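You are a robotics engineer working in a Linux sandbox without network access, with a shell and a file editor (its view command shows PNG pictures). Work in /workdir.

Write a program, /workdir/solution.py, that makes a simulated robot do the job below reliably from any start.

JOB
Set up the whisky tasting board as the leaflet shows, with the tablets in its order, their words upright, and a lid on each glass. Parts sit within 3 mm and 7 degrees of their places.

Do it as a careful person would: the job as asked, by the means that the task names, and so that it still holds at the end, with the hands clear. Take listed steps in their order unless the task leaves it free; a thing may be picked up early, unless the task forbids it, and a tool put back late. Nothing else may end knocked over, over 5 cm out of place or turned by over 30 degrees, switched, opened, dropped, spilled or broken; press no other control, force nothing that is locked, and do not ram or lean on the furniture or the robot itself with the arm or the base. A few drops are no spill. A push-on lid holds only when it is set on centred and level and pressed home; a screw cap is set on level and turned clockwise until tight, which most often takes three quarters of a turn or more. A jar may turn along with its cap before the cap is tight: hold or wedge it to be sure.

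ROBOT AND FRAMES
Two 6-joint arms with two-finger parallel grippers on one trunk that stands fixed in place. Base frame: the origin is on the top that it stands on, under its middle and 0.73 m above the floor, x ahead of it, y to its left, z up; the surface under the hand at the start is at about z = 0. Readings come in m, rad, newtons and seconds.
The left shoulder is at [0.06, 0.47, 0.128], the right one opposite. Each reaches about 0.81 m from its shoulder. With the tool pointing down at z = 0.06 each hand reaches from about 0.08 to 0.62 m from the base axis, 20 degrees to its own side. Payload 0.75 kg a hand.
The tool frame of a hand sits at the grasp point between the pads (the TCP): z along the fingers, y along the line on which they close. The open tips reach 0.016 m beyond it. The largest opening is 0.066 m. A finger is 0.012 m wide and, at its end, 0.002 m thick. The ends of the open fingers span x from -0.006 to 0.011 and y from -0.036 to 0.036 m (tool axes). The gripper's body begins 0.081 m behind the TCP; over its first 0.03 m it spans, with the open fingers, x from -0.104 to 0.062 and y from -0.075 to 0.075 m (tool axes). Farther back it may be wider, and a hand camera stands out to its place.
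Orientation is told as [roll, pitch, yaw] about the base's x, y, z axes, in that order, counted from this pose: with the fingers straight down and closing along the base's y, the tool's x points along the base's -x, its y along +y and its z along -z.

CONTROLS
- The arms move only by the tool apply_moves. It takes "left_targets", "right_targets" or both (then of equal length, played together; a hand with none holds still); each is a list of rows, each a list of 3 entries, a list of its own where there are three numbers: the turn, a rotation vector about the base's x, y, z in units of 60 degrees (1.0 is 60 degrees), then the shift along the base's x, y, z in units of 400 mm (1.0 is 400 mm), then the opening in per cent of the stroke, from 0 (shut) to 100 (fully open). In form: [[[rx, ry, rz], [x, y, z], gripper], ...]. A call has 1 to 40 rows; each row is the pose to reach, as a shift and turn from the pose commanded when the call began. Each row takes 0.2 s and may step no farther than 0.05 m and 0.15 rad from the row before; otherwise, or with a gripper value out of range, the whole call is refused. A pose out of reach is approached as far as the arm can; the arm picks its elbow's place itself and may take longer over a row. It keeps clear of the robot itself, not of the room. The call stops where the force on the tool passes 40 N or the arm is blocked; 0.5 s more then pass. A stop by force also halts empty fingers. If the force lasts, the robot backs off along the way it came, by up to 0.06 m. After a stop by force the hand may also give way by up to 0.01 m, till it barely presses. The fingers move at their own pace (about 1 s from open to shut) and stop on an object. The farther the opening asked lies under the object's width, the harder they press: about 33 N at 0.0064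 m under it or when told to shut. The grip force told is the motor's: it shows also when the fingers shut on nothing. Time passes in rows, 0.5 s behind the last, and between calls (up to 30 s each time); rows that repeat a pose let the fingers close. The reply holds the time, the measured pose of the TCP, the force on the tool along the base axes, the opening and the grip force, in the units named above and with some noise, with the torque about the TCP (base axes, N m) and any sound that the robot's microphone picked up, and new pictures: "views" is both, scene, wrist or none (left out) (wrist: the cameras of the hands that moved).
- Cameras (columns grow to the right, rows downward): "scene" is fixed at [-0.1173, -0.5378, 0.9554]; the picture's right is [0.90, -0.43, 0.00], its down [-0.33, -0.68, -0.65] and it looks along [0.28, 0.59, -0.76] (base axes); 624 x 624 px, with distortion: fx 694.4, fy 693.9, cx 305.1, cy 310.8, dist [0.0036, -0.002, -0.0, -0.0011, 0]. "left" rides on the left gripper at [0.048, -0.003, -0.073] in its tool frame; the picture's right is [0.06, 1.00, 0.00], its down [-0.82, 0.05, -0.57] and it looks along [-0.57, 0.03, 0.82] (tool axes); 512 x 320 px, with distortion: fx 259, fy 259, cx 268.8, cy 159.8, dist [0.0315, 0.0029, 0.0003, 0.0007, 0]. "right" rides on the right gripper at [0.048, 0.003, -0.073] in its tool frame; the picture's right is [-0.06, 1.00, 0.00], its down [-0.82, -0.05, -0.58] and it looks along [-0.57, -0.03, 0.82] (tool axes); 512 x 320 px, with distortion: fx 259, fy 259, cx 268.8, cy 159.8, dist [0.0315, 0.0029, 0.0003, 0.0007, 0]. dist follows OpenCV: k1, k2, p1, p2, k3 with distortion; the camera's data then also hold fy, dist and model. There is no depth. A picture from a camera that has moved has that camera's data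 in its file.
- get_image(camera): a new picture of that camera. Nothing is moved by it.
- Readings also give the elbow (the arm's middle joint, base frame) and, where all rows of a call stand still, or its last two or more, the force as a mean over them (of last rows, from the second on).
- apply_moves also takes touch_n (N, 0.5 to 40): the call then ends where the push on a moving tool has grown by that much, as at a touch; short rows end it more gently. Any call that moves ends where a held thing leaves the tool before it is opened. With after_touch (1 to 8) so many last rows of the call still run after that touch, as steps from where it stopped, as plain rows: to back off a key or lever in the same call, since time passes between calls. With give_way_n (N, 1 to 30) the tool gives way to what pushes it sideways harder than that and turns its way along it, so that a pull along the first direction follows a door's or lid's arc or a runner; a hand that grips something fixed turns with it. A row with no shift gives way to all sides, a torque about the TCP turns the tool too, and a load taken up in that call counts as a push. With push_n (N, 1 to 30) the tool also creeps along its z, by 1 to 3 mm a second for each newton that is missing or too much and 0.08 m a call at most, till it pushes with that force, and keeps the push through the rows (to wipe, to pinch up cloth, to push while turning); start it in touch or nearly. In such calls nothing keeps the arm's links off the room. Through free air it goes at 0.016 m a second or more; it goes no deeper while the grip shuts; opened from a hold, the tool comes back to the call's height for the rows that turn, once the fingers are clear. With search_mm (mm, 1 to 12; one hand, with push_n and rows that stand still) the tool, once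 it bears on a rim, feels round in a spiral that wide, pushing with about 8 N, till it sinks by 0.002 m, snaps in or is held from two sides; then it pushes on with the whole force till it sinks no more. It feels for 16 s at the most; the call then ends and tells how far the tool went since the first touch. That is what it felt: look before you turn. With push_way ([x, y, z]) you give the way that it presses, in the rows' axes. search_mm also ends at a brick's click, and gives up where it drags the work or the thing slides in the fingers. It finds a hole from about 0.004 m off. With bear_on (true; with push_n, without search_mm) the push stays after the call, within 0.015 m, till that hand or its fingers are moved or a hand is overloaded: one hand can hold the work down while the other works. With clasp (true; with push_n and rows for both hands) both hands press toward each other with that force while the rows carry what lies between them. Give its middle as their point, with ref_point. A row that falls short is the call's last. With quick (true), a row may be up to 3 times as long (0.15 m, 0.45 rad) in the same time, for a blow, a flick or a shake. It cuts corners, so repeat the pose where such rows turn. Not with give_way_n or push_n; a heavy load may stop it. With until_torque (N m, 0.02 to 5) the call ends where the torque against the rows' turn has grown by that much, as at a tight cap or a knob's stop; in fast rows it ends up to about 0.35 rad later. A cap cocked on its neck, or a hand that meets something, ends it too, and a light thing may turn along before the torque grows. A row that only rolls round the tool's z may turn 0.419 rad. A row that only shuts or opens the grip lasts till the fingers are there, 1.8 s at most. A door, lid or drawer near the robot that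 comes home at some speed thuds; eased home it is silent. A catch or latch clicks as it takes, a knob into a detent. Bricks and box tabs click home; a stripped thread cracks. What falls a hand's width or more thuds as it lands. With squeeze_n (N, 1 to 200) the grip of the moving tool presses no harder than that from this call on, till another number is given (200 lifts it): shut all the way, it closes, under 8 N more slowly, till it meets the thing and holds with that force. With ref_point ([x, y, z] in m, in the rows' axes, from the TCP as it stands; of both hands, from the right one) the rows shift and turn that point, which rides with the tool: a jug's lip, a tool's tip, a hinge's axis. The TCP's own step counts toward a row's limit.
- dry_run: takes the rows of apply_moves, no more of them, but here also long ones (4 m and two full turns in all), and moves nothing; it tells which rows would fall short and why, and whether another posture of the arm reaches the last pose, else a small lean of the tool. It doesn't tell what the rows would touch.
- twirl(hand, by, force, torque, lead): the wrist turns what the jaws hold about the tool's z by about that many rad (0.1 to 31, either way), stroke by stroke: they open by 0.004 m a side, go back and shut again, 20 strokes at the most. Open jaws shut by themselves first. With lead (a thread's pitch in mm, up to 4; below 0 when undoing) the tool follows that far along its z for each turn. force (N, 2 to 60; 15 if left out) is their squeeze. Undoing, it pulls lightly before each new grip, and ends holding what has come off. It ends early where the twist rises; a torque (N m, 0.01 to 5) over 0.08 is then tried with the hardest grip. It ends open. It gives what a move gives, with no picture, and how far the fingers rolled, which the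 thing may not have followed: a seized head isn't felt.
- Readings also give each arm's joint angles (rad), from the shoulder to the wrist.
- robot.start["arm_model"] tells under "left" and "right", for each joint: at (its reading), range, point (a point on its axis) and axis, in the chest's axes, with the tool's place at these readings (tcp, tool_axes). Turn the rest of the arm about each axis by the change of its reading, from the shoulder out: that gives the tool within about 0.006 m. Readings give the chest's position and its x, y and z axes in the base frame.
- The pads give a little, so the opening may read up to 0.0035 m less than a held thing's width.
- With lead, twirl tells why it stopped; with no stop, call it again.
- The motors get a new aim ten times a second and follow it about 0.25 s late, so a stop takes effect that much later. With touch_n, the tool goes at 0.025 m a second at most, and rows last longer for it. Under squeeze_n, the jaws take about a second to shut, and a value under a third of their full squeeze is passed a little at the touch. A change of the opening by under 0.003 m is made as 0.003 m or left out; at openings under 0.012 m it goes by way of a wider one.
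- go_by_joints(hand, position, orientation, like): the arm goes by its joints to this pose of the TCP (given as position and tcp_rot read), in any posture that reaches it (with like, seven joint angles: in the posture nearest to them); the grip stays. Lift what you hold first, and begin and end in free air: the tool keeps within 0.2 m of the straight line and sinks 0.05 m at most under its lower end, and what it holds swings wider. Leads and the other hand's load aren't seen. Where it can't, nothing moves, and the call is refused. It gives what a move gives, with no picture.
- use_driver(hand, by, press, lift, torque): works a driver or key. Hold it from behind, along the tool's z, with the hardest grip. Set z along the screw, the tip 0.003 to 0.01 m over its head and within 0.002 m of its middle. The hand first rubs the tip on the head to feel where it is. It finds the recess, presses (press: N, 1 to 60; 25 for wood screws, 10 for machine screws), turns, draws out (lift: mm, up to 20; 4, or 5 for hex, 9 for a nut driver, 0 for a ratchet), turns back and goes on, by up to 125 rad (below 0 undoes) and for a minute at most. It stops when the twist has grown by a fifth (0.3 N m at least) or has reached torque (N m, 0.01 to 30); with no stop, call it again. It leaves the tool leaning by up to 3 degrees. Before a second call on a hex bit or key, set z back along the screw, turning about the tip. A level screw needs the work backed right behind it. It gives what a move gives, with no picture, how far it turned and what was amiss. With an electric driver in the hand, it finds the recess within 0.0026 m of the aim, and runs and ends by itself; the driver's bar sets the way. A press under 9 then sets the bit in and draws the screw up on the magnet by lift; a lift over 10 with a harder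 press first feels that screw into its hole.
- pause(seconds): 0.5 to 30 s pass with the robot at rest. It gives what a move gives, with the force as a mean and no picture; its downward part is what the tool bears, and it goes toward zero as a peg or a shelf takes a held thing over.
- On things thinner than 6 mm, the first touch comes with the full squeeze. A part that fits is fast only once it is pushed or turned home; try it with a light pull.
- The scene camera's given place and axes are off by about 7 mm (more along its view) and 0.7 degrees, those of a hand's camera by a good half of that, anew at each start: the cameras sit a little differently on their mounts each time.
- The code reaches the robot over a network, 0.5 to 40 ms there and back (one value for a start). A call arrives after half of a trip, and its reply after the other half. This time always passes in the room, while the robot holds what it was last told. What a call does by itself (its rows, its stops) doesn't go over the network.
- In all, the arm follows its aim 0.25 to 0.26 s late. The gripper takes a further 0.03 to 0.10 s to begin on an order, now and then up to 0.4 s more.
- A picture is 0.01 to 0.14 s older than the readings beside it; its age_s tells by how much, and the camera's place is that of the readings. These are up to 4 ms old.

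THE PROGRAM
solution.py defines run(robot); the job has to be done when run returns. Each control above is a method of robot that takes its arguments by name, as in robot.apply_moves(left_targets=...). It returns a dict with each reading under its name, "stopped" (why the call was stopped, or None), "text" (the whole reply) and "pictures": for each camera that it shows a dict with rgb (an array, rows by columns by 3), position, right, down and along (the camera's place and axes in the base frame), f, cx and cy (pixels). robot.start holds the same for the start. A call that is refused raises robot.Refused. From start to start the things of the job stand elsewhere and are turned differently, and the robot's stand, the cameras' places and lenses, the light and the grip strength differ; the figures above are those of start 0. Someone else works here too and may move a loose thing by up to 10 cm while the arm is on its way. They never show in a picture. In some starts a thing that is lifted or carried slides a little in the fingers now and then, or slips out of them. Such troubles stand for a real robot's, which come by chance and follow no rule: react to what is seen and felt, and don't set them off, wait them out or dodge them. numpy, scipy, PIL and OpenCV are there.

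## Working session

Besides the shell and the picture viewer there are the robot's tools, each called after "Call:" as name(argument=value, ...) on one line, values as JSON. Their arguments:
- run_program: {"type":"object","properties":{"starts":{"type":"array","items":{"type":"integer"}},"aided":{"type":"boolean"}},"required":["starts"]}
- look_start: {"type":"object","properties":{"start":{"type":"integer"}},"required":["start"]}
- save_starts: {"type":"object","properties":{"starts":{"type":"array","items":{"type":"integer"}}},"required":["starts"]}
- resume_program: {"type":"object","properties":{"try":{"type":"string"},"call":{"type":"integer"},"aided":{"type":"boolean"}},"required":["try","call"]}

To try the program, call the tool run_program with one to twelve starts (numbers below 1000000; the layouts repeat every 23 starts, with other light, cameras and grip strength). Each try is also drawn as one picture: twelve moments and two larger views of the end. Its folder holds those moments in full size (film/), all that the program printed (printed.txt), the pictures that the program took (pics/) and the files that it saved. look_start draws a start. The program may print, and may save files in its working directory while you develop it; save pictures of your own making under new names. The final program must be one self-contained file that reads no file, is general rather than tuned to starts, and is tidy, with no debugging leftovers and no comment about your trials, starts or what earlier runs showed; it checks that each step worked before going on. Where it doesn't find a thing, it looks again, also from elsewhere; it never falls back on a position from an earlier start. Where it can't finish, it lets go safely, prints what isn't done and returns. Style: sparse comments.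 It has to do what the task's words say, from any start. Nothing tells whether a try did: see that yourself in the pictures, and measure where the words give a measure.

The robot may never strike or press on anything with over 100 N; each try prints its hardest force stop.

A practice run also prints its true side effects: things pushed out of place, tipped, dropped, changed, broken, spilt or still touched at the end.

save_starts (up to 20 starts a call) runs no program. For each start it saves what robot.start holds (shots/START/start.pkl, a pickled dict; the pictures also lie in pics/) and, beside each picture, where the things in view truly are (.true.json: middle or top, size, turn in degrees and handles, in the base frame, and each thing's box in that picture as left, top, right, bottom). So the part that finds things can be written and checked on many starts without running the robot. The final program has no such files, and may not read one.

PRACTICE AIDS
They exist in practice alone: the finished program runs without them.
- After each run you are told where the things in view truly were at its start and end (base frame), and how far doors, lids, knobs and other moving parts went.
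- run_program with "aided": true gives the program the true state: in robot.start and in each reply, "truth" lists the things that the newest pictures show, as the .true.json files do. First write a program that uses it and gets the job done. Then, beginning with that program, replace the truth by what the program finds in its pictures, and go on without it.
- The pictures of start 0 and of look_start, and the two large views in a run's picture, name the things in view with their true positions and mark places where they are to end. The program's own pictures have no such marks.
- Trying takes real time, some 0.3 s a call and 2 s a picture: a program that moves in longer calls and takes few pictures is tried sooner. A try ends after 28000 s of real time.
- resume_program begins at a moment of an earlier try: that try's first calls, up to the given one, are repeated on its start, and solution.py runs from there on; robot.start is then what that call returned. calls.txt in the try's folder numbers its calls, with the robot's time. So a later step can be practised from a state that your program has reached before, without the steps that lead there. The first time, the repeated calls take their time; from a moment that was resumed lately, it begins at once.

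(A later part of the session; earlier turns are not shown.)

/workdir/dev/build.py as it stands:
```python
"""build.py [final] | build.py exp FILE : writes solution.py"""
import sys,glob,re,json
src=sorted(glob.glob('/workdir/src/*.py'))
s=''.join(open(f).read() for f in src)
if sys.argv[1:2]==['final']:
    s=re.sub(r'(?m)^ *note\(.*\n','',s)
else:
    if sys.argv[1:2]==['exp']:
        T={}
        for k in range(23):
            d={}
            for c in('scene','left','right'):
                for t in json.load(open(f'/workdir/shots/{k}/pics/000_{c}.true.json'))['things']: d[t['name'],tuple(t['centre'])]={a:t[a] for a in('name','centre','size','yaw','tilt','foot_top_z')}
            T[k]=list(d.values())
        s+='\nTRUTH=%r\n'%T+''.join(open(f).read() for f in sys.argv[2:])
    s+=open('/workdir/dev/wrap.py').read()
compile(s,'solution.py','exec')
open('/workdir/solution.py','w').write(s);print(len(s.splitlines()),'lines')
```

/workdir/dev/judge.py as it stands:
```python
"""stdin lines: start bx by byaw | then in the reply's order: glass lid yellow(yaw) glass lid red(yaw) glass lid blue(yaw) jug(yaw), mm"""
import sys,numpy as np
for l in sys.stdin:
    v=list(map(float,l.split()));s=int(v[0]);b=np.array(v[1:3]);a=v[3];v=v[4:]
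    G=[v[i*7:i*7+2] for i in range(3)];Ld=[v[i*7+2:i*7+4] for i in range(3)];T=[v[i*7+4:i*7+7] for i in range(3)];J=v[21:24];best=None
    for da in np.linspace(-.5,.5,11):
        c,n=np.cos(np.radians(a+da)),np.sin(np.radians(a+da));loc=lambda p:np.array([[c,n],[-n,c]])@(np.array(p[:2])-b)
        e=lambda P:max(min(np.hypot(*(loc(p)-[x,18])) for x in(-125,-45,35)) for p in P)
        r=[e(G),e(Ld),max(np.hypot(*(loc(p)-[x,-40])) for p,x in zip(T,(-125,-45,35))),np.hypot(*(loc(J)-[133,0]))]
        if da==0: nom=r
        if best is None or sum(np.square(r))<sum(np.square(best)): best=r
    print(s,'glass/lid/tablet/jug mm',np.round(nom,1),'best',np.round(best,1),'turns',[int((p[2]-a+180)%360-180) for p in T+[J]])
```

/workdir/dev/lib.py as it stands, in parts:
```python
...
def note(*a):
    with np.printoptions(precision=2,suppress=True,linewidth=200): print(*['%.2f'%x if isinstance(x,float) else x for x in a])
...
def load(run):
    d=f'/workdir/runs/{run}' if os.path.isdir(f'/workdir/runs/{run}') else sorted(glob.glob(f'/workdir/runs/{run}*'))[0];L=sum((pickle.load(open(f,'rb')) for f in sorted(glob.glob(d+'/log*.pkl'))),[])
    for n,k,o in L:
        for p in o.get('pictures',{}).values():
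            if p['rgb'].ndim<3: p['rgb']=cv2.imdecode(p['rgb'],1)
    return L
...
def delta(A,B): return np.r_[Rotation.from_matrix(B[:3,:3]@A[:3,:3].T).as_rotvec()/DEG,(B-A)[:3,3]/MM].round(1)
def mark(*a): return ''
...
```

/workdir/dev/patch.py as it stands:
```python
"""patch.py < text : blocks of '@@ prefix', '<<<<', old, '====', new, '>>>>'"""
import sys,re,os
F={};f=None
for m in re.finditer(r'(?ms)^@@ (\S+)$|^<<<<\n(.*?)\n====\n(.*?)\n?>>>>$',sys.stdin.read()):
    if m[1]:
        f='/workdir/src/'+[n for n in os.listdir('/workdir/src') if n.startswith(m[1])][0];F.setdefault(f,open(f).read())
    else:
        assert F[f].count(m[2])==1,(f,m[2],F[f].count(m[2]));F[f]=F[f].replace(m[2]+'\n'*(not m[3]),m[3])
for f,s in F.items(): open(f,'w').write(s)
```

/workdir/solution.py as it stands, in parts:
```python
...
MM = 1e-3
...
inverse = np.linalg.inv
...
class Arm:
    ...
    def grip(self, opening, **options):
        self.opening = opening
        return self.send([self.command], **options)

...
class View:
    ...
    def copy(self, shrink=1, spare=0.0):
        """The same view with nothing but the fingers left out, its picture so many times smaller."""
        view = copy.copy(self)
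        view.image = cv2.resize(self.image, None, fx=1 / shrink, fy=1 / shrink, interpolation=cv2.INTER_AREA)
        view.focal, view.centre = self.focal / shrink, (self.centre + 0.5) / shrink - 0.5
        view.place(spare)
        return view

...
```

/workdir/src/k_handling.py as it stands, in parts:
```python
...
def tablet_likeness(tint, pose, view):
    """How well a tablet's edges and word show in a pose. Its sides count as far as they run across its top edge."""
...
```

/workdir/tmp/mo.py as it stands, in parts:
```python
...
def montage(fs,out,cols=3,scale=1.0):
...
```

```bash
cd /workdir && python3 dev/patch.py <<'E'
@@ k_
<<<<
def fit_held(outline, pose, view, tint):
    """Fits a thing between the fingers, where it was or, if that matches clearly better, where it has slid to."""
    view = view.copy(spare=3 * MM)
====
def seen_from_above(thing):
    return thing.grip[2, 2] < -0.5


def fit_held(thing, view):
    """Fits a thing between the fingers, where it was or, if that matches clearly better, where it has slid to."""
    view, pose, above = view.copy(spare=3 * MM), thing.pose @ inverse(thing.bias), seen_from_above(thing)
    outline = thing.kind.in_hand if above else thing.kind.side_outline
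>>>>
<<<<
tablet_likeness(tint, found.pose, view) if tint else found.closeness
====
tablet_likeness(thing.tint, found.pose, view) if thing.kind is Tablet and above else found.closeness
>>>>
<<<<
    return best


def seen_from_above(thing):
    return thing.grip[2, 2] < -0.5
====
    note("in hand", thing.name, best.support, best.count, delta(thing.pose, best.pose @ thing.bias), view.width / MM, mark(view, outline, best.pose))
    return best.pose @ thing.bias
>>>>
<<<<
        outline = thing.kind.in_hand if seen_from_above(thing) else thing.kind.side_outline
        found = fit_held(outline, thing.pose @ inverse(thing.bias), view, thing.tint)
        note("in hand", thing.name, found.support, found.count, delta(thing.pose, found.pose @ thing.bias), arm.width / MM, mark(view, outline, found.pose))
        thing.pose = found.pose @ thing.bias
====
        thing.pose = fit_held(thing, view)
>>>>
E
python3 dev/build.py final && python3 dev/lint.py; md5sum solution.py; cp solution.py tmp/final_v9.py; rm -rf src_v9; cp -r src src_v9; grep -n "fit_held" solution.py; sed -n '/^def tablet_likeness/,/^def has_slid/p' solution.py
```

```text
2158 lines
unused local is_wood view
long [] blank runs 0 trailing 0
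[]
ca3febc17875be93204d7557cb4ec9ef  solution.py
1756:def fit_held(thing, view):
1856:        thing.pose = fit_held(thing, view)
def tablet_likeness(tint, pose, view):
    """How well a tablet's edges and word show in a pose. Its sides count as far as they run across its top edge."""
    T = inverse(view.pose) @ pose
    points, planes, kinds = Tablet.in_hand.seen_from(inverse(T)[:3, 3])
    seen, normals = carry(T, points), unit(planes @ T[:2, :3].T)
    uv = view.pixels(seen)
    offsets, clarity = view.edges_near(uv, normals, kinds, view.focal[0] / seen[:, 2], 1.5)
    across = np.minimum(2 * abs(normals @ unit(T[:2, 0])), 1)
    weights = view.shows(uv) * np.where(abs(points[:, 0]) > 21 * MM, 2.7 * across, 1)
    closeness = weights @ (np.minimum(2 * clarity, 1) * np.exp(-offsets ** 2)) / max(weights.sum(), 1)
    return closeness + np.clip(word_clarity(tint, pose, [view]), 0, 0.15)


def seen_from_above(thing):
    return thing.grip[2, 2] < -0.5


def fit_held(thing, view):
    """Fits a thing between the fingers, where it was or, if that matches clearly better, where it has slid to."""
    view, pose, above = view.copy(spare=3 * MM), thing.pose @ inverse(thing.bias), seen_from_above(thing)
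    outline = thing.kind.in_hand if above else thing.kind.side_outline
    pivot = view.tool @ shift(PAD)
    points = outline.seen_from((inverse(pose) @ view.pose)[:3, 3])[0]
    fits = [fit(outline, pose, [view], HELD_PLAY, pivot, spreads) for spreads in ((1.5, 1.5, 1.5), FINE)]

    def merit(found):
        moved = norm(carry(found.pose - pose, points), axis=1).mean()
        likeness = tablet_likeness(thing.tint, found.pose, view) if thing.kind is Tablet and above else found.closeness
        return likeness * min(found.count / (0.85 * fits[0].count + 1), 1) - min(0.025 * moved / MM, 0.15)

    for shrink, steps, spreads in SLIDES:
        moves = pivot @ twist(steps * np.repeat([DEG, MM], 3)) @ inverse(pivot)
        total, sight = match(outline, pose, moves, [view.copy(shrink, 3 * MM)], 2)
        scores = total / (sight + 0.1 * shrink - 0.05)
        for _ in range(6 + 2 * shrink):
            pick = scores.argmax()
            scores[norm((steps - steps[pick]) * [0.5, 0.5, 0, 1, 0, 1], axis=1) < 2.5 + shrink / 2] = 0
            fits.append(fit(outline, moves[pick] @ pose, [view], HELD_PLAY, pivot, spreads))
        best = max(fits, key=merit)
        if best.closeness > 0.6:
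            break
    return best.pose @ thing.bias


def has_slid(before, after):
```

Call:
run_program(starts=[424,425,426,427,428,429,430,431,432,433,434,435])

```text
start 424: the program ran to its end; ended at 807 s after 540 calls; force stops 0; side effects: none; picture: runs/034_start424/film.png
truly, at the start (base frame, m): tasting board middle [0.41, 0.158, 0.012], turned -94.0 degrees; nosing glass middle [0.2, 0.31, 0.063], turned -53.0 degrees; nosing lid middle [0.218, 0.011, 0.013], turned 37.0 degrees; yellow tablet middle [0.263, 0.27, 0.027], turned -90.0 degrees; nosing glass middle [0.459, 0.412, 0.063], turned -155.0 degrees; nosing lid middle [0.168, 0.169, 0.013], turned 4.0 degrees; red tablet middle [0.263, 0.2, 0.027], turned -90.0 degrees; nosing glass middle [0.436, -0.07, 0.063], turned -69.0 degrees; nosing lid middle [0.107, -0.039, 0.013], turned -102.0 degrees; blue tablet middle [0.263, 0.34, 0.027], turned -90.0 degrees; little jug middle [0.289, -0.126, 0.034], turned -1.0 degrees; scrap tray middle [0.328, -0.235, 0.011], turned -90.0 degrees; corked nut middle [0.458, -0.26, 0.021], turned 90.0 degrees; tasting board leaflet middle [0.607, 0.107, 0.133], turned -90.0 degrees
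truly, at the end (base frame, m): tasting board middle [0.41, 0.158, 0.012], turned -94.0 degrees; nosing glass middle [0.432, 0.202, 0.077], turned -89.0 degrees; nosing lid middle [0.424, 0.123, 0.145], turned 32.0 degrees; yellow tablet middle [0.379, 0.285, 0.031], turned -94.0 degrees; nosing glass middle [0.425, 0.123, 0.077], turned -159.0 degrees; nosing lid middle [0.431, 0.202, 0.145], turned -1.0 degrees; red tablet middle [0.373, 0.205, 0.031], turned -94.0 degrees; nosing glass middle [0.438, 0.281, 0.077], turned -75.0 degrees; nosing lid middle [0.437, 0.281, 0.145], turned -105.0 degrees; blue tablet middle [0.367, 0.126, 0.031], turned -94.0 degrees; little jug middle [0.4, 0.026, 0.048], turned -94.0 degrees; new seal middle [0.328, -0.49, 0.004], turned 90.0 degrees; optic top middle [0.458, -0.41, 0.01], turned 90.0 degrees; sight glass middle [0.458, -0.33, 0.026], turned 90.0 degrees; perished seal middle [0.458, -0.49, 0.004], turned 90.0 degrees; scrap tray middle [0.328, -0.235, 0.011], turned -90.0 degrees

start 425: the program ran to its end; ended at 731 s after 501 calls; force stops 0; side effects: none; picture: runs/034_start425/film.png
truly, at the start (base frame, m): tasting board middle [0.36, 0.113, 0.012], turned -89.0 degrees; nosing glass middle [0.365, 0.364, 0.063], turned -62.0 degrees; nosing lid middle [0.053, 0.26, 0.013], turned 124.0 degrees; yellow tablet middle [0.213, 0.27, 0.027], turned -90.0 degrees; nosing glass middle [0.376, 0.489, 0.063], turned 169.0 degrees; nosing lid middle [0.246, 0.11, 0.013], turned 163.0 degrees; red tablet middle [0.213, 0.2, 0.027], turned -90.0 degrees; nosing glass middle [0.494, -0.112, 0.063], turned -176.0 degrees; nosing lid middle [0.126, 0.039, 0.013], turned 95.0 degrees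; blue tablet middle [0.213, 0.34, 0.027], turned -90.0 degrees; little jug middle [0.2, -0.057, 0.034], turned -21.0 degrees; scrap tray middle [0.278, -0.235, 0.011], turned -90.0 degrees; tasting board leaflet middle [0.564, 0.147, 0.133], turned -88.0 degrees; sight glass middle [0.408, -0.33, 0.026], turned 90.0 degrees
truly, at the end (base frame, m): tasting board middle [0.362, 0.114, 0.012], turned -89.0 degrees; nosing glass middle [0.379, 0.08, 0.077], turned -61.0 degrees; nosing lid middle [0.378, 0.241, 0.145], turned 124.0 degrees; yellow tablet middle [0.32, 0.238, 0.031], turned -89.0 degrees; nosing glass middle [0.378, 0.16, 0.077], turned 170.0 degrees; nosing lid middle [0.381, 0.08, 0.145], turned 165.0 degrees; red tablet middle [0.321, 0.159, 0.031], turned -89.0 degrees; nosing glass middle [0.378, 0.24, 0.077], turned -146.0 degrees; nosing lid middle [0.378, 0.159, 0.145], turned 96.0 degrees; blue tablet middle [0.322, 0.078, 0.031], turned -89.0 degrees; little jug middle [0.364, -0.02, 0.048], turned -89.0 degrees; optic top middle [0.408, -0.41, 0.01], turned 90.0 degrees; sight glass middle [0.408, -0.33, 0.026], turned 90.0 degrees; perished seal middle [0.408, -0.49, 0.004], turned 90.0 degrees; optic leaflet middle [0.577, -0.37, 0.133], turned -90.0 degrees; corked nut middle [0.408, -0.26, 0.021], turned 90.0 degrees

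start 426: the program ran to its end; ended at 697 s after 474 calls; force stops 0; side effects: none; picture: runs/034_start426/film.png
truly, at the start (base frame, m): tasting board middle [0.416, 0.213, 0.012], turned -93.0 degrees; nosing glass middle [0.509, 0.483, 0.063], turned -1.0 degrees; nosing lid middle [0.25, 0.172, 0.013], turned 146.0 degrees; yellow tablet middle [0.263, 0.32, 0.027], turned -90.0 degrees; nosing glass middle [0.36, 0.477, 0.063], turned 150.0 degrees; nosing lid middle [0.123, 0.08, 0.013], turned -164.0 degrees; red tablet middle [0.263, 0.25, 0.027], turned -90.0 degrees; nosing glass middle [0.445, -0.095, 0.063], turned 89.0 degrees; nosing lid middle [0.166, 0.274, 0.013], turned 140.0 degrees; blue tablet middle [0.263, 0.39, 0.027], turned -90.0 degrees; little jug middle [0.335, -0.019, 0.034], turned 5.0 degrees; perished seal middle [0.458, -0.44, 0.004], turned 90.0 degrees; new seal middle [0.328, -0.44, 0.004], turned 90.0 degrees; optic top middle [0.458, -0.36, 0.01], turned 90.0 degrees; sight glass middle [0.458, -0.28, 0.026], turned 90.0 degrees; optic leaflet middle [0.627, -0.32, 0.133], turned -90.0 degrees
truly, at the end (base frame, m): tasting board middle [0.416, 0.213, 0.012], turned -93.0 degrees; nosing glass middle [0.436, 0.258, 0.077], turned -3.0 degrees; nosing lid middle [0.436, 0.259, 0.145], turned 145.0 degrees; yellow tablet middle [0.382, 0.339, 0.031], turned -93.0 degrees; nosing glass middle [0.431, 0.177, 0.077], turned 148.0 degrees; nosing lid middle [0.432, 0.177, 0.145], turned -167.0 degrees; red tablet middle [0.377, 0.259, 0.031], turned -93.0 degrees; nosing glass middle [0.439, 0.336, 0.077], turned 86.0 degrees; nosing lid middle [0.44, 0.337, 0.145], turned 138.0 degrees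; blue tablet middle [0.374, 0.18, 0.031], turned -93.0 degrees; little jug middle [0.409, 0.08, 0.048], turned -93.0 degrees; new seal middle [0.328, -0.44, 0.004], turned 90.0 degrees; perished seal middle [0.458, -0.44, 0.004], turned 90.0 degrees; optic top middle [0.458, -0.36, 0.01], turned 90.0 degrees; sight glass middle [0.458, -0.28, 0.026], turned 90.0 degrees; optic leaflet middle [0.627, -0.32, 0.133], turned -90.0 degrees

start 427: the program ran to its end; ended at 710 s after 481 calls; force stops 0; side effects: none; picture: runs/034_start427/film.png
truly, at the start (base frame, m): tasting board middle [0.373, 0.202, 0.012], turned -87.0 degrees; nosing glass middle [0.565, 0.449, 0.063], turned -18.0 degrees; nosing lid middle [0.269, -0.069, 0.013], turned -109.0 degrees; yellow tablet middle [0.213, 0.27, 0.027], turned -90.0 degrees; nosing glass middle [0.439, 0.517, 0.063], turned -164.0 degrees; nosing lid middle [0.085, 0.226, 0.013], turned 170.0 degrees; red tablet middle [0.213, 0.2, 0.027], turned -90.0 degrees; nosing glass middle [0.382, -0.115, 0.063], turned -171.0 degrees; nosing lid middle [0.177, -0.068, 0.013], turned -92.0 degrees; blue tablet middle [0.213, 0.34, 0.027], turned -90.0 degrees; little jug middle [0.141, 0.076, 0.034], turned -25.0 degrees; scrap tray middle [0.278, -0.235, 0.011], turned -90.0 degrees; tasting board leaflet middle [0.56, 0.177, 0.133], turned -93.0 degrees; corked nut middle [0.408, -0.26, 0.021], turned 90.0 degrees; sight glass middle [0.408, -0.33, 0.026], turned 90.0 degrees
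truly, at the end (base frame, m): tasting board middle [0.374, 0.202, 0.012], turned -87.0 degrees; nosing glass middle [0.39, 0.249, 0.077], turned -15.0 degrees; nosing lid middle [0.386, 0.329, 0.145], turned -103.0 degrees; yellow tablet middle [0.327, 0.325, 0.031], turned -88.0 degrees; nosing glass middle [0.393, 0.169, 0.077], turned -162.0 degrees; nosing lid middle [0.389, 0.248, 0.145], turned 170.0 degrees; red tablet middle [0.331, 0.244, 0.031], turned -87.0 degrees; nosing glass middle [0.386, 0.329, 0.077], turned -169.0 degrees; nosing lid middle [0.393, 0.169, 0.145], turned -89.0 degrees; blue tablet middle [0.335, 0.165, 0.031], turned -87.0 degrees; little jug middle [0.381, 0.068, 0.048], turned -87.0 degrees; optic top middle [0.408, -0.41, 0.01], turned 90.0 degrees; sight glass middle [0.408, -0.33, 0.026], turned 90.0 degrees; new seal middle [0.278, -0.49, 0.004], turned 90.0 degrees; perished seal middle [0.408, -0.49, 0.004], turned 90.0 degrees; optic leaflet middle [0.577, -0.37, 0.133], turned -90.0 degrees

start 428: the program ran to its end; ended at 899 s after 598 calls; force stops 0; side effects: none; picture: runs/034_start428/film.png
truly, at the start (base frame, m): tasting board middle [0.286, 0.153, 0.012], turned 76.0 degrees; nosing glass middle [0.321, 0.457, 0.063], turned 126.0 degrees; nosing lid middle [0.353, -0.068, 0.013], turned 4.0 degrees; yellow tablet middle [0.163, 0.27, 0.027], turned -90.0 degrees; nosing glass middle [0.055, 0.284, 0.063], turned 61.0 degrees; nosing lid middle [0.127, -0.146, 0.013], turned -51.0 degrees; red tablet middle [0.163, 0.2, 0.027], turned -90.0 degrees; nosing glass middle [0.434, -0.108, 0.063], turned -162.0 degrees; nosing lid middle [0.061, 0.116, 0.013], turned 148.0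 degrees; blue tablet middle [0.163, 0.34, 0.027], turned -90.0 degrees; little jug middle [0.242, -0.089, 0.034], turned 130.0 degrees; tasting board leaflet middle [0.502, 0.167, 0.133], turned -88.0 degrees; scrap tray middle [0.228, -0.235, 0.011], turned -90.0 degrees; corked nut middle [0.358, -0.26, 0.021], turned 90.0 degrees; sight glass middle [0.358, -0.33, 0.026], turned 90.0 degrees
truly, at the end (base frame, m): tasting board middle [0.285, 0.154, 0.012], turned 76.0 degrees; nosing glass middle [0.237, 0.037, 0.077], turned 134.0 degrees; nosing lid middle [0.277, 0.192, 0.145], turned 4.0 degrees; yellow tablet middle [0.294, 0.023, 0.031], turned 76.0 degrees; nosing glass middle [0.278, 0.192, 0.077], turned 63.0 degrees; nosing lid middle [0.256, 0.114, 0.145], turned -65.0 degrees; red tablet middle [0.313, 0.1, 0.031], turned 76.0 degrees; nosing glass middle [0.257, 0.113, 0.077], turned -142.0 degrees; nosing lid middle [0.237, 0.037, 0.145], turned 150.0 degrees; blue tablet middle [0.332, 0.178, 0.031], turned 76.0 degrees; little jug middle [0.318, 0.283, 0.048], turned 76.0 degrees; optic top middle [0.358, -0.41, 0.01], turned 90.0 degrees; sight glass middle [0.358, -0.33, 0.026], turned 90.0 degrees; optic leaflet middle [0.527, -0.37, 0.133], turned -90.0 degrees; perished seal middle [0.358, -0.49, 0.004], turned 90.0 degrees; corked nut middle [0.358, -0.26, 0.021], turned 90.0 degrees

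start 429: the program ran to its end; ended at 683 s after 487 calls; force stops 0; side effects: none; picture: runs/034_start429/film.png
truly, at the start (base frame, m): tasting board middle [0.364, 0.255, 0.012], turned -89.0 degrees; nosing glass middle [0.131, 0.338, 0.063], turned 22.0 degrees; nosing lid middle [0.073, 0.113, 0.013], turned 104.0 degrees; yellow tablet middle [0.213, 0.32, 0.027], turned -90.0 degrees; nosing glass middle [0.331, 0.487, 0.063], turned -136.0 degrees; nosing lid middle [0.2, 0.149, 0.013], turned -166.0 degrees; red tablet middle [0.213, 0.25, 0.027], turned -90.0 degrees; nosing glass middle [0.38, 0.006, 0.063], turned -69.0 degrees; nosing lid middle [0.179, 0.068, 0.013], turned -5.0 degrees; blue tablet middle [0.213, 0.39, 0.027], turned -90.0 degrees; little jug middle [0.239, -0.068, 0.034], turned 51.0 degrees; perished seal middle [0.408, -0.44, 0.004], turned 90.0 degrees; optic top middle [0.408, -0.36, 0.01], turned 90.0 degrees; new seal middle [0.278, -0.44, 0.004], turned 90.0 degrees; optic leaflet middle [0.577, -0.32, 0.133], turned -90.0 degrees; sight glass middle [0.408, -0.28, 0.026], turned 90.0 degrees
truly, at the end (base frame, m): tasting board middle [0.364, 0.255, 0.012], turned -89.0 degrees; nosing glass middle [0.38, 0.38, 0.077], turned 98.0 degrees; nosing lid middle [0.38, 0.379, 0.145], turned 106.0 degrees; yellow tablet middle [0.323, 0.379, 0.031], turned -89.0 degrees; nosing glass middle [0.382, 0.22, 0.077], turned -136.0 degrees; nosing lid middle [0.382, 0.299, 0.145], turned -166.0 degrees; red tablet middle [0.323, 0.299, 0.031], turned -89.0 degrees; nosing glass middle [0.382, 0.3, 0.077], turned -63.0 degrees; nosing lid middle [0.382, 0.22, 0.145], turned -7.0 degrees; blue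 tablet middle [0.325, 0.219, 0.031], turned -89.0 degrees; little jug middle [0.366, 0.122, 0.048], turned -89.0 degrees; new seal middle [0.278, -0.44, 0.004], turned 90.0 degrees; perished seal middle [0.408, -0.44, 0.004], turned 90.0 degrees; optic top middle [0.408, -0.36, 0.01], turned 90.0 degrees; sight glass middle [0.408, -0.28, 0.026], turned 90.0 degrees; optic leaflet middle [0.577, -0.32, 0.133], turned -90.0 degrees

start 430: the program ran to its end; ended at 820 s after 531 calls; force stops 0; side effects: none; picture: runs/034_start430/film.png
truly, at the start (base frame, m): tasting board middle [0.384, 0.223, 0.012], turned -104.0 degrees; nosing glass middle [0.296, 0.508, 0.063], turned 75.0 degrees; nosing lid middle [0.343, -0.013, 0.013], turned 93.0 degrees; yellow tablet middle [0.263, 0.32, 0.027], turned -90.0 degrees; nosing glass middle [0.44, 0.456, 0.063], turned -42.0 degrees; nosing lid middle [0.117, 0.347, 0.013], turned 130.0 degrees; red tablet middle [0.263, 0.25, 0.027], turned -90.0 degrees; nosing glass middle [0.445, -0.054, 0.063], turned -40.0 degrees; nosing lid middle [0.141, 0.061, 0.013], turned -171.0 degrees; blue tablet middle [0.263, 0.39, 0.027], turned -90.0 degrees; little jug middle [0.163, -0.058, 0.034], turned 166.0 degrees; perished seal middle [0.458, -0.44, 0.004], turned 90.0 degrees; optic top middle [0.458, -0.36, 0.01], turned 90.0 degrees; sight glass middle [0.458, -0.28, 0.026], turned 90.0 degrees; optic leaflet middle [0.627, -0.32, 0.133], turned -90.0 degrees; corked nut middle [0.458, -0.21, 0.021], turned 90.0 degrees
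truly, at the end (base frame, m): tasting board middle [0.384, 0.223, 0.012], turned -104.0 degrees; nosing glass middle [0.413, 0.262, 0.077], turned 76.0 degrees; nosing lid middle [0.432, 0.34, 0.145], turned 105.0 degrees; yellow tablet middle [0.375, 0.354, 0.031], turned -105.0 degrees; nosing glass middle [0.393, 0.184, 0.077], turned -41.0 degrees; nosing lid middle [0.413, 0.262, 0.145], turned 130.0 degrees; red tablet middle [0.357, 0.275, 0.031], turned -104.0 degrees; nosing glass middle [0.432, 0.341, 0.077], turned -54.0 degrees; nosing lid middle [0.394, 0.184, 0.145], turned -169.0 degrees; blue tablet middle [0.337, 0.198, 0.031], turned -104.0 degrees; little jug middle [0.353, 0.092, 0.048], turned -104.0 degrees; new seal middle [0.328, -0.44, 0.004], turned 90.0 degrees; perished seal middle [0.458, -0.44, 0.004], turned 90.0 degrees; optic top middle [0.458, -0.36, 0.01], turned 90.0 degrees; sight glass middle [0.458, -0.28, 0.026], turned 90.0 degrees; optic leaflet middle [0.627, -0.32, 0.133], turned -90.0 degrees
Looking again, since the lid is not where it was.

start 431: the program ran to its end; ended at 699 s after 462 calls; force stops 0; side effects: none; picture: runs/034_start431/film.png
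truly, at the start (base frame, m): tasting board middle [0.369, 0.168, 0.012], turned -77.0 degrees; nosing glass middle [0.453, 0.451, 0.063], turned 151.0 degrees; nosing lid middle [0.097, 0.163, 0.013], turned 153.0 degrees; yellow tablet middle [0.213, 0.27, 0.027], turned -90.0 degrees; nosing glass middle [0.276, 0.443, 0.063], turned -74.0 degrees; nosing lid middle [0.141, -0.108, 0.013], turned -108.0 degrees; red tablet middle [0.213, 0.2, 0.027], turned -90.0 degrees; nosing glass middle [0.333, -0.089, 0.063], turned -56.0 degrees; nosing lid middle [0.118, 0.028, 0.013], turned -151.0 degrees; blue tablet middle [0.213, 0.34, 0.027], turned -90.0 degrees; little jug middle [0.404, -0.177, 0.034], turned -13.0 degrees; perished seal middle [0.408, -0.49, 0.004], turned 90.0 degrees; optic top middle [0.408, -0.41, 0.01], turned 90.0 degrees; sight glass middle [0.408, -0.33, 0.026], turned 90.0 degrees; new seal middle [0.278, -0.49, 0.004], turned 90.0 degrees; optic leaflet middle [0.577, -0.37, 0.133], turned -90.0 degrees
truly, at the end (base frame, m): tasting board middle [0.369, 0.168, 0.012], turned -77.0 degrees; nosing glass middle [0.377, 0.217, 0.077], turned 150.0 degrees; nosing lid middle [0.394, 0.139, 0.145], turned 152.0 degrees; yellow tablet middle [0.302, 0.28, 0.031], turned -77.0 degrees; nosing glass middle [0.394, 0.138, 0.077], turned -75.0 degrees; nosing lid middle [0.357, 0.293, 0.145], turned -110.0 degrees; red tablet middle [0.321, 0.202, 0.031], turned -77.0 degrees; nosing glass middle [0.358, 0.293, 0.077], turned -57.0 degrees; nosing lid middle [0.378, 0.216, 0.145], turned -153.0 degrees; blue tablet middle [0.338, 0.124, 0.031], turned -77.0 degrees; little jug middle [0.4, 0.037, 0.048], turned -77.0 degrees; optic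 top middle [0.408, -0.41, 0.01], turned 90.0 degrees; sight glass middle [0.408, -0.33, 0.026], turned 90.0 degrees; new seal middle [0.278, -0.49, 0.004], turned 90.0 degrees; perished seal middle [0.408, -0.49, 0.004], turned 90.0 degrees; optic leaflet middle [0.577, -0.37, 0.133], turned -90.0 degrees
Looking again, since the lid is not where it was.

start 432: the program ran to its end; ended at 797 s after 515 calls; force stops 0; side effects: none; picture: runs/034_start432/film.png
truly, at the start (base frame, m): tasting board middle [0.35, 0.134, 0.012], turned 96.0 degrees; nosing glass middle [0.294, 0.365, 0.063], turned 30.0 degrees; nosing lid middle [0.073, 0.228, 0.013], turned -112.0 degrees; yellow tablet middle [0.213, 0.27, 0.027], turned -90.0 degrees; nosing glass middle [0.41, 0.412, 0.063], turned 41.0 degrees; nosing lid middle [0.382, -0.175, 0.013], turned 34.0 degrees; red tablet middle [0.213, 0.2, 0.027], turned -90.0 degrees; nosing glass middle [0.171, 0.111, 0.063], turned -157.0 degrees; nosing lid middle [0.117, -0.094, 0.013], turned 137.0 degrees; blue tablet middle [0.213, 0.34, 0.027], turned -90.0 degrees; little jug middle [0.28, -0.104, 0.034], turned 119.0 degrees; scrap tray middle [0.278, -0.235, 0.011], turned -90.0 degrees; tasting board leaflet middle [0.577, 0.16, 0.133], turned -90.0 degrees; corked nut middle [0.408, -0.26, 0.021], turned 90.0 degrees; sight glass middle [0.408, -0.33, 0.026], turned 90.0 degrees
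truly, at the end (base frame, m): tasting board middle [0.35, 0.134, 0.012], turned 96.0 degrees; nosing glass middle [0.33, 0.167, 0.077], turned 36.0 degrees; nosing lid middle [0.346, 0.007, 0.145], turned -136.0 degrees; yellow tablet middle [0.404, 0.015, 0.031], turned 96.0 degrees; nosing glass middle [0.346, 0.008, 0.077], turned 62.0 degrees; nosing lid middle [0.329, 0.167, 0.145], turned 39.0 degrees; red tablet middle [0.395, 0.094, 0.031], turned 96.0 degrees; nosing glass middle [0.337, 0.088, 0.077], turned -150.0 degrees; nosing lid middle [0.336, 0.088, 0.145], turned 144.0 degrees; blue tablet middle [0.386, 0.173, 0.031], turned 97.0 degrees; little jug middle [0.336, 0.265, 0.048], turned 96.0 degrees; optic top middle [0.408, -0.41, 0.01], turned 90.0 degrees; new seal middle [0.278, -0.49, 0.004], turned 90.0 degrees; sight glass middle [0.408, -0.33, 0.026], turned 90.0 degrees; perished seal middle [0.408, -0.49, 0.004], turned 90.0 degrees; optic leaflet middle [0.577, -0.37, 0.133], turned -90.0 degrees
Looking again, since the lid is not where it was.

start 433: the program ran to its end; ended at 730 s after 481 calls; force stops 0; side effects: none; picture: runs/034_start433/film.png
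truly, at the start (base frame, m): tasting board middle [0.383, 0.158, 0.012], turned -84.0 degrees; nosing glass middle [0.338, 0.403, 0.063], turned -118.0 degrees; nosing lid middle [0.142, 0.056, 0.013], turned 131.0 degrees; yellow tablet middle [0.213, 0.27, 0.027], turned -90.0 degrees; nosing glass middle [0.438, 0.487, 0.063], turned 37.0 degrees; nosing lid middle [0.232, 0.009, 0.013], turned 70.0 degrees; red tablet middle [0.213, 0.2, 0.027], turned -90.0 degrees; nosing glass middle [0.233, 0.107, 0.063], turned -12.0 degrees; nosing lid middle [0.35, -0.109, 0.013], turned -98.0 degrees; blue tablet middle [0.213, 0.34, 0.027], turned -90.0 degrees; little jug middle [0.153, -0.085, 0.034], turned -132.0 degrees; tasting board leaflet middle [0.577, 0.16, 0.133], turned -90.0 degrees; scrap tray middle [0.278, -0.235, 0.011], turned -90.0 degrees; corked nut middle [0.408, -0.26, 0.021], turned 90.0 degrees; sight glass middle [0.408, -0.33, 0.026], turned 90.0 degrees
truly, at the end (base frame, m): tasting board middle [0.384, 0.158, 0.012], turned -84.0 degrees; nosing glass middle [0.397, 0.205, 0.077], turned -126.0 degrees; nosing lid middle [0.404, 0.126, 0.145], turned 138.0 degrees; yellow tablet middle [0.33, 0.277, 0.031], turned -84.0 degrees; nosing glass middle [0.387, 0.285, 0.077], turned 28.0 degrees; nosing lid middle [0.397, 0.205, 0.145], turned 78.0 degrees; red tablet middle [0.339, 0.198, 0.031], turned -84.0 degrees; nosing glass middle [0.405, 0.126, 0.077], turned -6.0 degrees; nosing lid middle [0.388, 0.284, 0.145], turned -95.0 degrees; blue tablet middle [0.348, 0.118, 0.031], turned -83.0 degrees; little jug middle [0.399, 0.025, 0.048], turned -84.0 degrees; optic top middle [0.408, -0.41, 0.01], turned 90.0 degrees; sight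 glass middle [0.408, -0.33, 0.026], turned 90.0 degrees; new seal middle [0.278, -0.49, 0.004], turned 90.0 degrees; perished seal middle [0.408, -0.49, 0.004], turned 90.0 degrees; optic leaflet middle [0.577, -0.37, 0.133], turned -90.0 degrees
Looking again, since the lid is not where it was.

start 434: the program ran to its end; ended at 650 s after 422 calls; force stops 0; side effects: none; picture: runs/034_start434/film.png
truly, at the start (base frame, m): tasting board middle [0.359, 0.208, 0.012], turned 84.0 degrees; nosing glass middle [0.288, 0.466, 0.063], turned 31.0 degrees; nosing lid middle [0.136, 0.316, 0.013], turned -104.0 degrees; yellow tablet middle [0.213, 0.27, 0.027], turned -90.0 degrees; nosing glass middle [0.386, 0.519, 0.063], turned -171.0 degrees; nosing lid middle [0.17, 0.035, 0.013], turned -174.0 degrees; red tablet middle [0.213, 0.2, 0.027], turned -90.0 degrees; nosing glass middle [0.34, -0.041, 0.063], turned -140.0 degrees; nosing lid middle [0.247, -0.043, 0.013], turned 87.0 degrees; blue tablet middle [0.213, 0.34, 0.027], turned -90.0 degrees; little jug middle [0.141, -0.046, 0.034], turned 172.0 degrees; perished seal middle [0.408, -0.49, 0.004], turned 90.0 degrees; optic top middle [0.408, -0.41, 0.01], turned 90.0 degrees; sight glass middle [0.408, -0.33, 0.026], turned 90.0 degrees; new seal middle [0.278, -0.49, 0.004], turned 90.0 degrees; optic leaflet middle [0.577, -0.37, 0.133], turned -90.0 degrees
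truly, at the end (base frame, m): tasting board middle [0.359, 0.208, 0.012], turned 84.0 degrees; nosing glass middle [0.328, 0.086, 0.077], turned 26.0 degrees; nosing lid middle [0.343, 0.245, 0.145], turned -110.0 degrees; yellow tablet middle [0.387, 0.079, 0.031], turned 85.0 degrees; nosing glass middle [0.337, 0.166, 0.077], turned -176.0 degrees; nosing lid middle [0.329, 0.086, 0.145], turned -179.0 degrees; red tablet middle [0.395, 0.158, 0.031], turned 84.0 degrees; nosing glass middle [0.343, 0.245, 0.077], turned -130.0 degrees; nosing lid middle [0.337, 0.165, 0.145], turned 83.0 degrees; blue tablet middle [0.402, 0.239, 0.031], turned 84.0 degrees; little jug middle [0.373, 0.34, 0.048], turned 84.0 degrees; optic top middle [0.408, -0.41, 0.01], turned 90.0 degrees; sight glass middle [0.408, -0.33, 0.026], turned 90.0 degrees; new seal middle [0.278, -0.49, 0.004], turned 90.0 degrees; perished seal middle [0.408, -0.49, 0.004], turned 90.0 degrees; optic leaflet middle [0.577, -0.37, 0.133], turned -90.0 degrees

start 435: the program ran to its end; ended at 693 s after 489 calls; force stops 0; side effects: none; picture: runs/034_start435/film.png
truly, at the start (base frame, m): tasting board middle [0.41, 0.203, 0.012], turned -96.0 degrees; nosing glass middle [0.211, 0.364, 0.063], turned -160.0 degrees; nosing lid middle [0.279, 0.122, 0.013], turned -96.0 degrees; yellow tablet middle [0.263, 0.32, 0.027], turned -90.0 degrees; nosing glass middle [0.42, 0.496, 0.063], turned -95.0 degrees; nosing lid middle [0.194, 0.055, 0.013], turned -120.0 degrees; red tablet middle [0.263, 0.25, 0.027], turned -90.0 degrees; nosing glass middle [0.099, 0.094, 0.063], turned -116.0 degrees; nosing lid middle [0.341, -0.024, 0.013], turned 81.0 degrees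; blue tablet middle [0.263, 0.39, 0.027], turned -90.0 degrees; little jug middle [0.45, -0.131, 0.034], turned -126.0 degrees; perished seal middle [0.458, -0.44, 0.004], turned 90.0 degrees; optic top middle [0.458, -0.36, 0.01], turned 90.0 degrees; sight glass middle [0.458, -0.28, 0.026], turned 90.0 degrees; optic leaflet middle [0.627, -0.32, 0.133], turned -90.0 degrees; corked nut middle [0.458, -0.21, 0.021], turned 90.0 degrees
truly, at the end (base frame, m): tasting board middle [0.41, 0.203, 0.012], turned -96.0 degrees; nosing glass middle [0.44, 0.326, 0.077], turned -165.0 degrees; nosing lid middle [0.424, 0.168, 0.145], turned -99.0 degrees; yellow tablet middle [0.382, 0.33, 0.031], turned -96.0 degrees; nosing glass middle [0.424, 0.167, 0.077], turned -100.0 degrees; nosing lid middle [0.432, 0.247, 0.145], turned -125.0 degrees; red tablet middle [0.375, 0.251, 0.031], turned -96.0 degrees; nosing glass middle [0.432, 0.247, 0.077], turned -168.0 degrees; nosing lid middle [0.44, 0.327, 0.145], turned 89.0 degrees; blue tablet middle [0.366, 0.171, 0.031], turned -96.0 degrees; little jug middle [0.397, 0.069, 0.048], turned -95.0 degrees; new seal middle [0.328, -0.44, 0.004], turned 90.0 degrees; perished seal middle [0.458, -0.44, 0.004], turned 90.0 degrees; optic top middle [0.458, -0.36, 0.01], turned 90.0 degrees; sight glass middle [0.458, -0.28, 0.026], turned 90.0 degrees; optic leaflet middle [0.627, -0.32, 0.133], turned -90.0 degrees
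```

```bash
cd /workdir && python3 dev/judge.py <<'E'
424 410 158 -94 432 202 424 123 379 285 -94 425 123 431 202 373 205 -94 438 281 437 281 367 126 -94 400 26 -94
425 362 114 -89 379 80 378 241 320 238 -89 378 160 381 80 321 159 -89 378 240 378 159 322 78 -89 364 -20 -89
426 416 213 -93 436 258 436 259 382 339 -93 431 177 432 177 377 259 -93 439 336 440 337 374 180 -93 409 80 -93
427 374 202 -87 390 249 386 329 327 325 -88 393 169 389 248 331 244 -87 386 329 393 169 335 165 -87 381 68 -87
428 285 154 76 237 37 277 192 294 23 76 278 192 256 114 313 100 76 257 113 237 37 332 178 76 318 283 76
429 364 255 -89 380 380 380 379 323 379 -89 382 220 382 299 323 299 -89 382 300 382 220 325 219 -89 366 122 -89
430 384 223 -104 413 262 432 340 375 354 -105 393 184 413 262 357 275 -104 432 341 394 184 337 198 -104 353 92 -104
431 369 168 -77 377 217 394 139 302 280 -77 394 138 357 293 321 202 -77 358 293 378 216 338 124 -77 400 37 -77
432 350 134 96 330 167 346 7 404 15 96 346 8 329 167 395 94 96 337 88 336 88 386 173 97 336 265 96
433 384 158 -84 397 205 404 126 330 277 -84 387 285 397 205 339 198 -84 405 126 388 284 348 118 -83 399 25 -84
434 359 208 84 328 86 343 245 387 79 85 337 166 329 86 395 158 84 343 245 337 165 402 239 84 373 340 84
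435 410 203 -96 440 326 424 168 382 330 -96 424 167 432 247 375 251 -96 432 247 440 327 366 171 -96 397 69 -95
E
cat > tmp/seq.py <<'E'
import sys,glob,json,re,numpy as np
for s in sys.argv[1:]:
    d=f'/workdir/runs/034_start{s}';P=sorted((int(re.findall(r'(\d+)_',f.split('/')[-1])[0]),f) for f in glob.glob(d+'/pics/*.json'))
    out=[];last=None
    for n,f in P:
        if n<85: continue
        p=np.array(json.load(open(f))['position'])
        if last is None or np.hypot(*(p-last)[:2])>.035: out.append([n,0,f[-9]=='l' and 'L' or 'R',int(p[2]*100)])
        out[-1][1]+=1;last=p
    print(s,' '.join(f'{n}{h}x{c}' if c>1 else f'({n})' for n,c,h,z in out))
E
python3 tmp/seq.py $(seq 424 435)
```

```text
424 glass/lid/tablet/jug mm [1.4 1.9 0.7 1. ] best [1.3 1.9 0.9 0.7] turns [0, 0, 0, 0]
425 glass/lid/tablet/jug mm [1.7 1.7 0.7 1.1] best [1.7 1.8 0.7 1. ] turns [0, 0, 0, 0]
426 glass/lid/tablet/jug mm [1.8 2.  1.7 0.2] best [1.3 1.9 1.4 0.7] turns [0, 0, 0, 0]
427 glass/lid/tablet/jug mm [1.4 1.4 1.1 1.2] best [1.3 1.3 1.2 1.2] turns [-1, 0, 0, 0]
428 glass/lid/tablet/jug mm [2.  1.  0.7 0.8] best [1.9 0.9 0.9 0.4] turns [0, 0, 0, 0]
429 glass/lid/tablet/jug mm [0.8 1.5 1.2 0.3] best [0.6 1.3 0.8 0.4] turns [0, 0, 0, 0]
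430 glass/lid/tablet/jug mm [1.1 1.2 1.6 2.3] best [1.2 1.1 1.7 1.9] turns [-1, 0, 0, 0]
431 glass/lid/tablet/jug mm [1.2 1.7 1.4 1.8] best [1.3 1.7 1.4 1.7] turns [0, 0, 0, 0]
432 glass/lid/tablet/jug mm [1.6 1.2 1.6 1.3] best [1.7 1.2 1.2 1.3] turns [0, 0, 1, 0]
433 glass/lid/tablet/jug mm [2.  1.8 1.6 1.3] best [1.1 2.  0.7 0.9] turns [0, 0, 1, 0]
434 glass/lid/tablet/jug mm [1.8 1.8 1.4 0.3] best [1.6 1.6 1.4 0.9] turns [1, 0, 0, 0]
435 glass/lid/tablet/jug mm [1.3 1.8 2.  1.9] best [1.  1.7 1.3 1.6] turns [0, 0, 0, 1]
424 (86) (88) (90) (93) (95) (98) (100) 104Lx3 115Lx3 140Lx3 154Lx3 177Lx3 190Lx5 253Lx3 264Lx4 297Lx3 308Lx4 342Rx3 354Rx4 368Lx3 378Lx4 406Lx3 416Lx4 434Lx3 444Lx4 465Lx3 475Lx4 500Rx3 511Rx4 534Lx3 546Lx4 (575) (577) 579Lx2 (583) (587)
425 (85) (87) (90) (92) (95) 97Rx2 104Lx3 116Lx3 144Lx3 155Lx3 184Lx3 198Lx3 228Lx3 244Lx4 275Lx3 285Lx4 315Rx3 324Rx4 349Lx3 358Lx4 380Lx3 390Lx4 408Lx3 419Lx4 439Lx3 454Lx4 476Rx3 486Rx7 (536) (538) (541) 543Lx2 (547)
426 (85) (88) (90) (92) (95) (98) 102Lx3 113Lx3 140Lx3 151Lx3 175Lx3 186Lx3 214Lx3 225Lx4 260Lx3 271Lx4 299Rx3 308Rx4 327Lx3 337Lx4 365Lx3 376Lx4 397Lx3 408Lx4 428Lx3 440Lx4 465Lx3 478Lx4 (506) (508) (510) (512) (516) (518)
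427 (86) (88) (91) (93) (95) (98) 102Lx3 113Lx3 139Lx3 150Lx3 177Lx3 190Lx3 223Lx3 234Lx4 260Lx3 268Lx4 301Rx3 310Rx4 328Lx3 338Lx4 362Lx3 375Lx4 400Lx3 411Lx4 434Lx3 449Lx4 473Lx3 483Lx4 (514) (516) (519) (521) (523) (525)
428 (86) (88) (90) (93) (95) (98) 102Lx3 114Lx5 167Lx3 179Lx3 206Lx3 218Lx3 244Lx3 259Lx4 291Rx3 300Rx4 323Lx3 335Lx4 (363) 370Lx2 375Lx4 396Lx3 410Lx4 431Lx3 445Lx4 468Rx3 479Rx4 496Lx3 507Lx4 529Rx3 540Rx4 559Lx3 573Lx4 597Lx3 609Lx4 (636) (638) (641) (643) (645) (647)
429 (86) (88) (90) (93) (95) (98) 102Lx3 113Lx3 140Lx3 151Lx3 174Lx3 186Lx3 216Lx3 227Lx4 254Lx3 265Lx4 287Lx3 298Lx4 321Lx3 332Lx4 359Lx3 372Lx4 392Lx3 405Lx4 431Lx3 440Lx11 (520) (522) (524) (526) (528) (530)
430 (86) (88) (91) (93) (96) (98) 102Lx3 116Lx3 145Lx3 156Lx3 184Lx3 196Lx3 221Lx3 232Lx4 256Lx3 267Lx4 296Rx3 309Rx4 329Lx3 339Lx4 365Lx3 376Lx4 (397) (402) (404) (406) (408) (410) (412) (416) 419Lx3 431Lx4 455Rx3 471Rx4 495Lx3 504Lx4 528Lx3 539Lx4 (568) (570) (572) (575) (577) (579)
431 (85) (87) (90) (92) (95) (97) 101Lx3 112Lx3 139Lx3 151Lx3 182Lx3 195Lx3 232Lx3 242Lx4 269Lx3 280Lx4 302Lx3 314Lx4 340Lx3 351Lx4 (370) (373) (375) (377) (379) (381) (384) (386) 388Lx3 399Lx4 418Lx3 428Lx4 450Rx3 461Rx4 (494) (496) (498) (500) (503) (505)
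432 (86) (88) (91) (93) (96) (98) 102Lx3 114Lx3 144Lx3 155Lx3 179Lx3 190Lx4 211Lx3 223Lx3 254Lx3 267Lx4 289Lx3 305Lx4 332Lx3 343Lx4 365Lx3 375Lx4 394Lx3 407Lx4 (435) (438) (440) (442) (444) (446) (448) (450) 453Rx3 462Rx4 485Lx3 496Lx4 517Lx3 530Lx4 (550) (552) (554) 556Lx2 (561)
433 (86) (89) 91Rx2 (96) (98) 102Lx3 119Lx5 162Lx3 173Lx3 199Lx3 210Lx3 233Lx3 245Lx4 274Lx3 285Lx4 308Lx3 324Lx4 347Lx3 360Lx4 383Lx3 394Lx4 (415) (418) (421) (423) (425) (427) (429) (431) 435Lx3 446Lx4 475Lx3 491Lx5 517Lx2 (522) (524) (526)
434 (86) (88) (91) (93) (96) (98) 102Lx3 113Lx3 139Lx3 150Lx3 176Lx3 187Lx3 213Lx3 224Lx4 251Lx3 263Lx4 286Lx3 299Lx4 321Lx3 333Lx4 353Lx3 362Lx4 384Lx3 396Lx4 422Lx3 432Lx4 (454) (456) (458) (460) (464) (466)
435 (85) (87) (89) (92) (94) (97) 101Lx3 112Lx3 140Lx3 155Lx3 180Lx3 192Lx3 226Lx3 237Lx4 258Lx3 273Lx4 302Lx3 314Lx4 343Lx3 354Lx4 377Lx3 390Lx4 417Lx3 431Lx4 455Rx3 465Rx4 487Lx3 498Lx4 (522) (525) (527) (529) (531) (533)
```

```bash
cd /workdir && cat > tmp/pp.py <<'E'
import sys,glob,cv2,re
sys.path.insert(0,'/workdir/tmp');from mo import montage
def pics(s,n,k):
    P=sorted((int(f.split('/')[-1].split('_')[0]),f) for f in glob.glob(f'/workdir/runs/034_start{s}/pics/*.png'));I=[]
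    for m,f in [p for p in P if p[0]>=n][:k]:
        im=cv2.resize(cv2.imread(f),(384,240),interpolation=cv2.INTER_AREA);cv2.putText(im,f'{s}/{m}',(3,14),0,.5,(0,255,255));I.append(im)
    return I
montage(pics(430,397,1)+pics(431,370,1)+pics(432,435,1)+pics(433,415,1)+pics(430,419,1)+pics(431,388,1)+pics(432,453,1)+pics(433,435,1)+pics(429,431,14)[2:],'/workdir/tmp/a.png',4)
montage(pics(424,177,8)[1:4]+pics(424,190,5)[4:]+pics(428,102,8)[1:4]+pics(428,114,5)[4:]+pics(433,102,8)[1:4]+pics(433,119,5)[4:]+pics(425,476,10)[2:],'/workdir/tmp/b.png',4)
E
python3 tmp/pp.py
```

```text
(no output)
```

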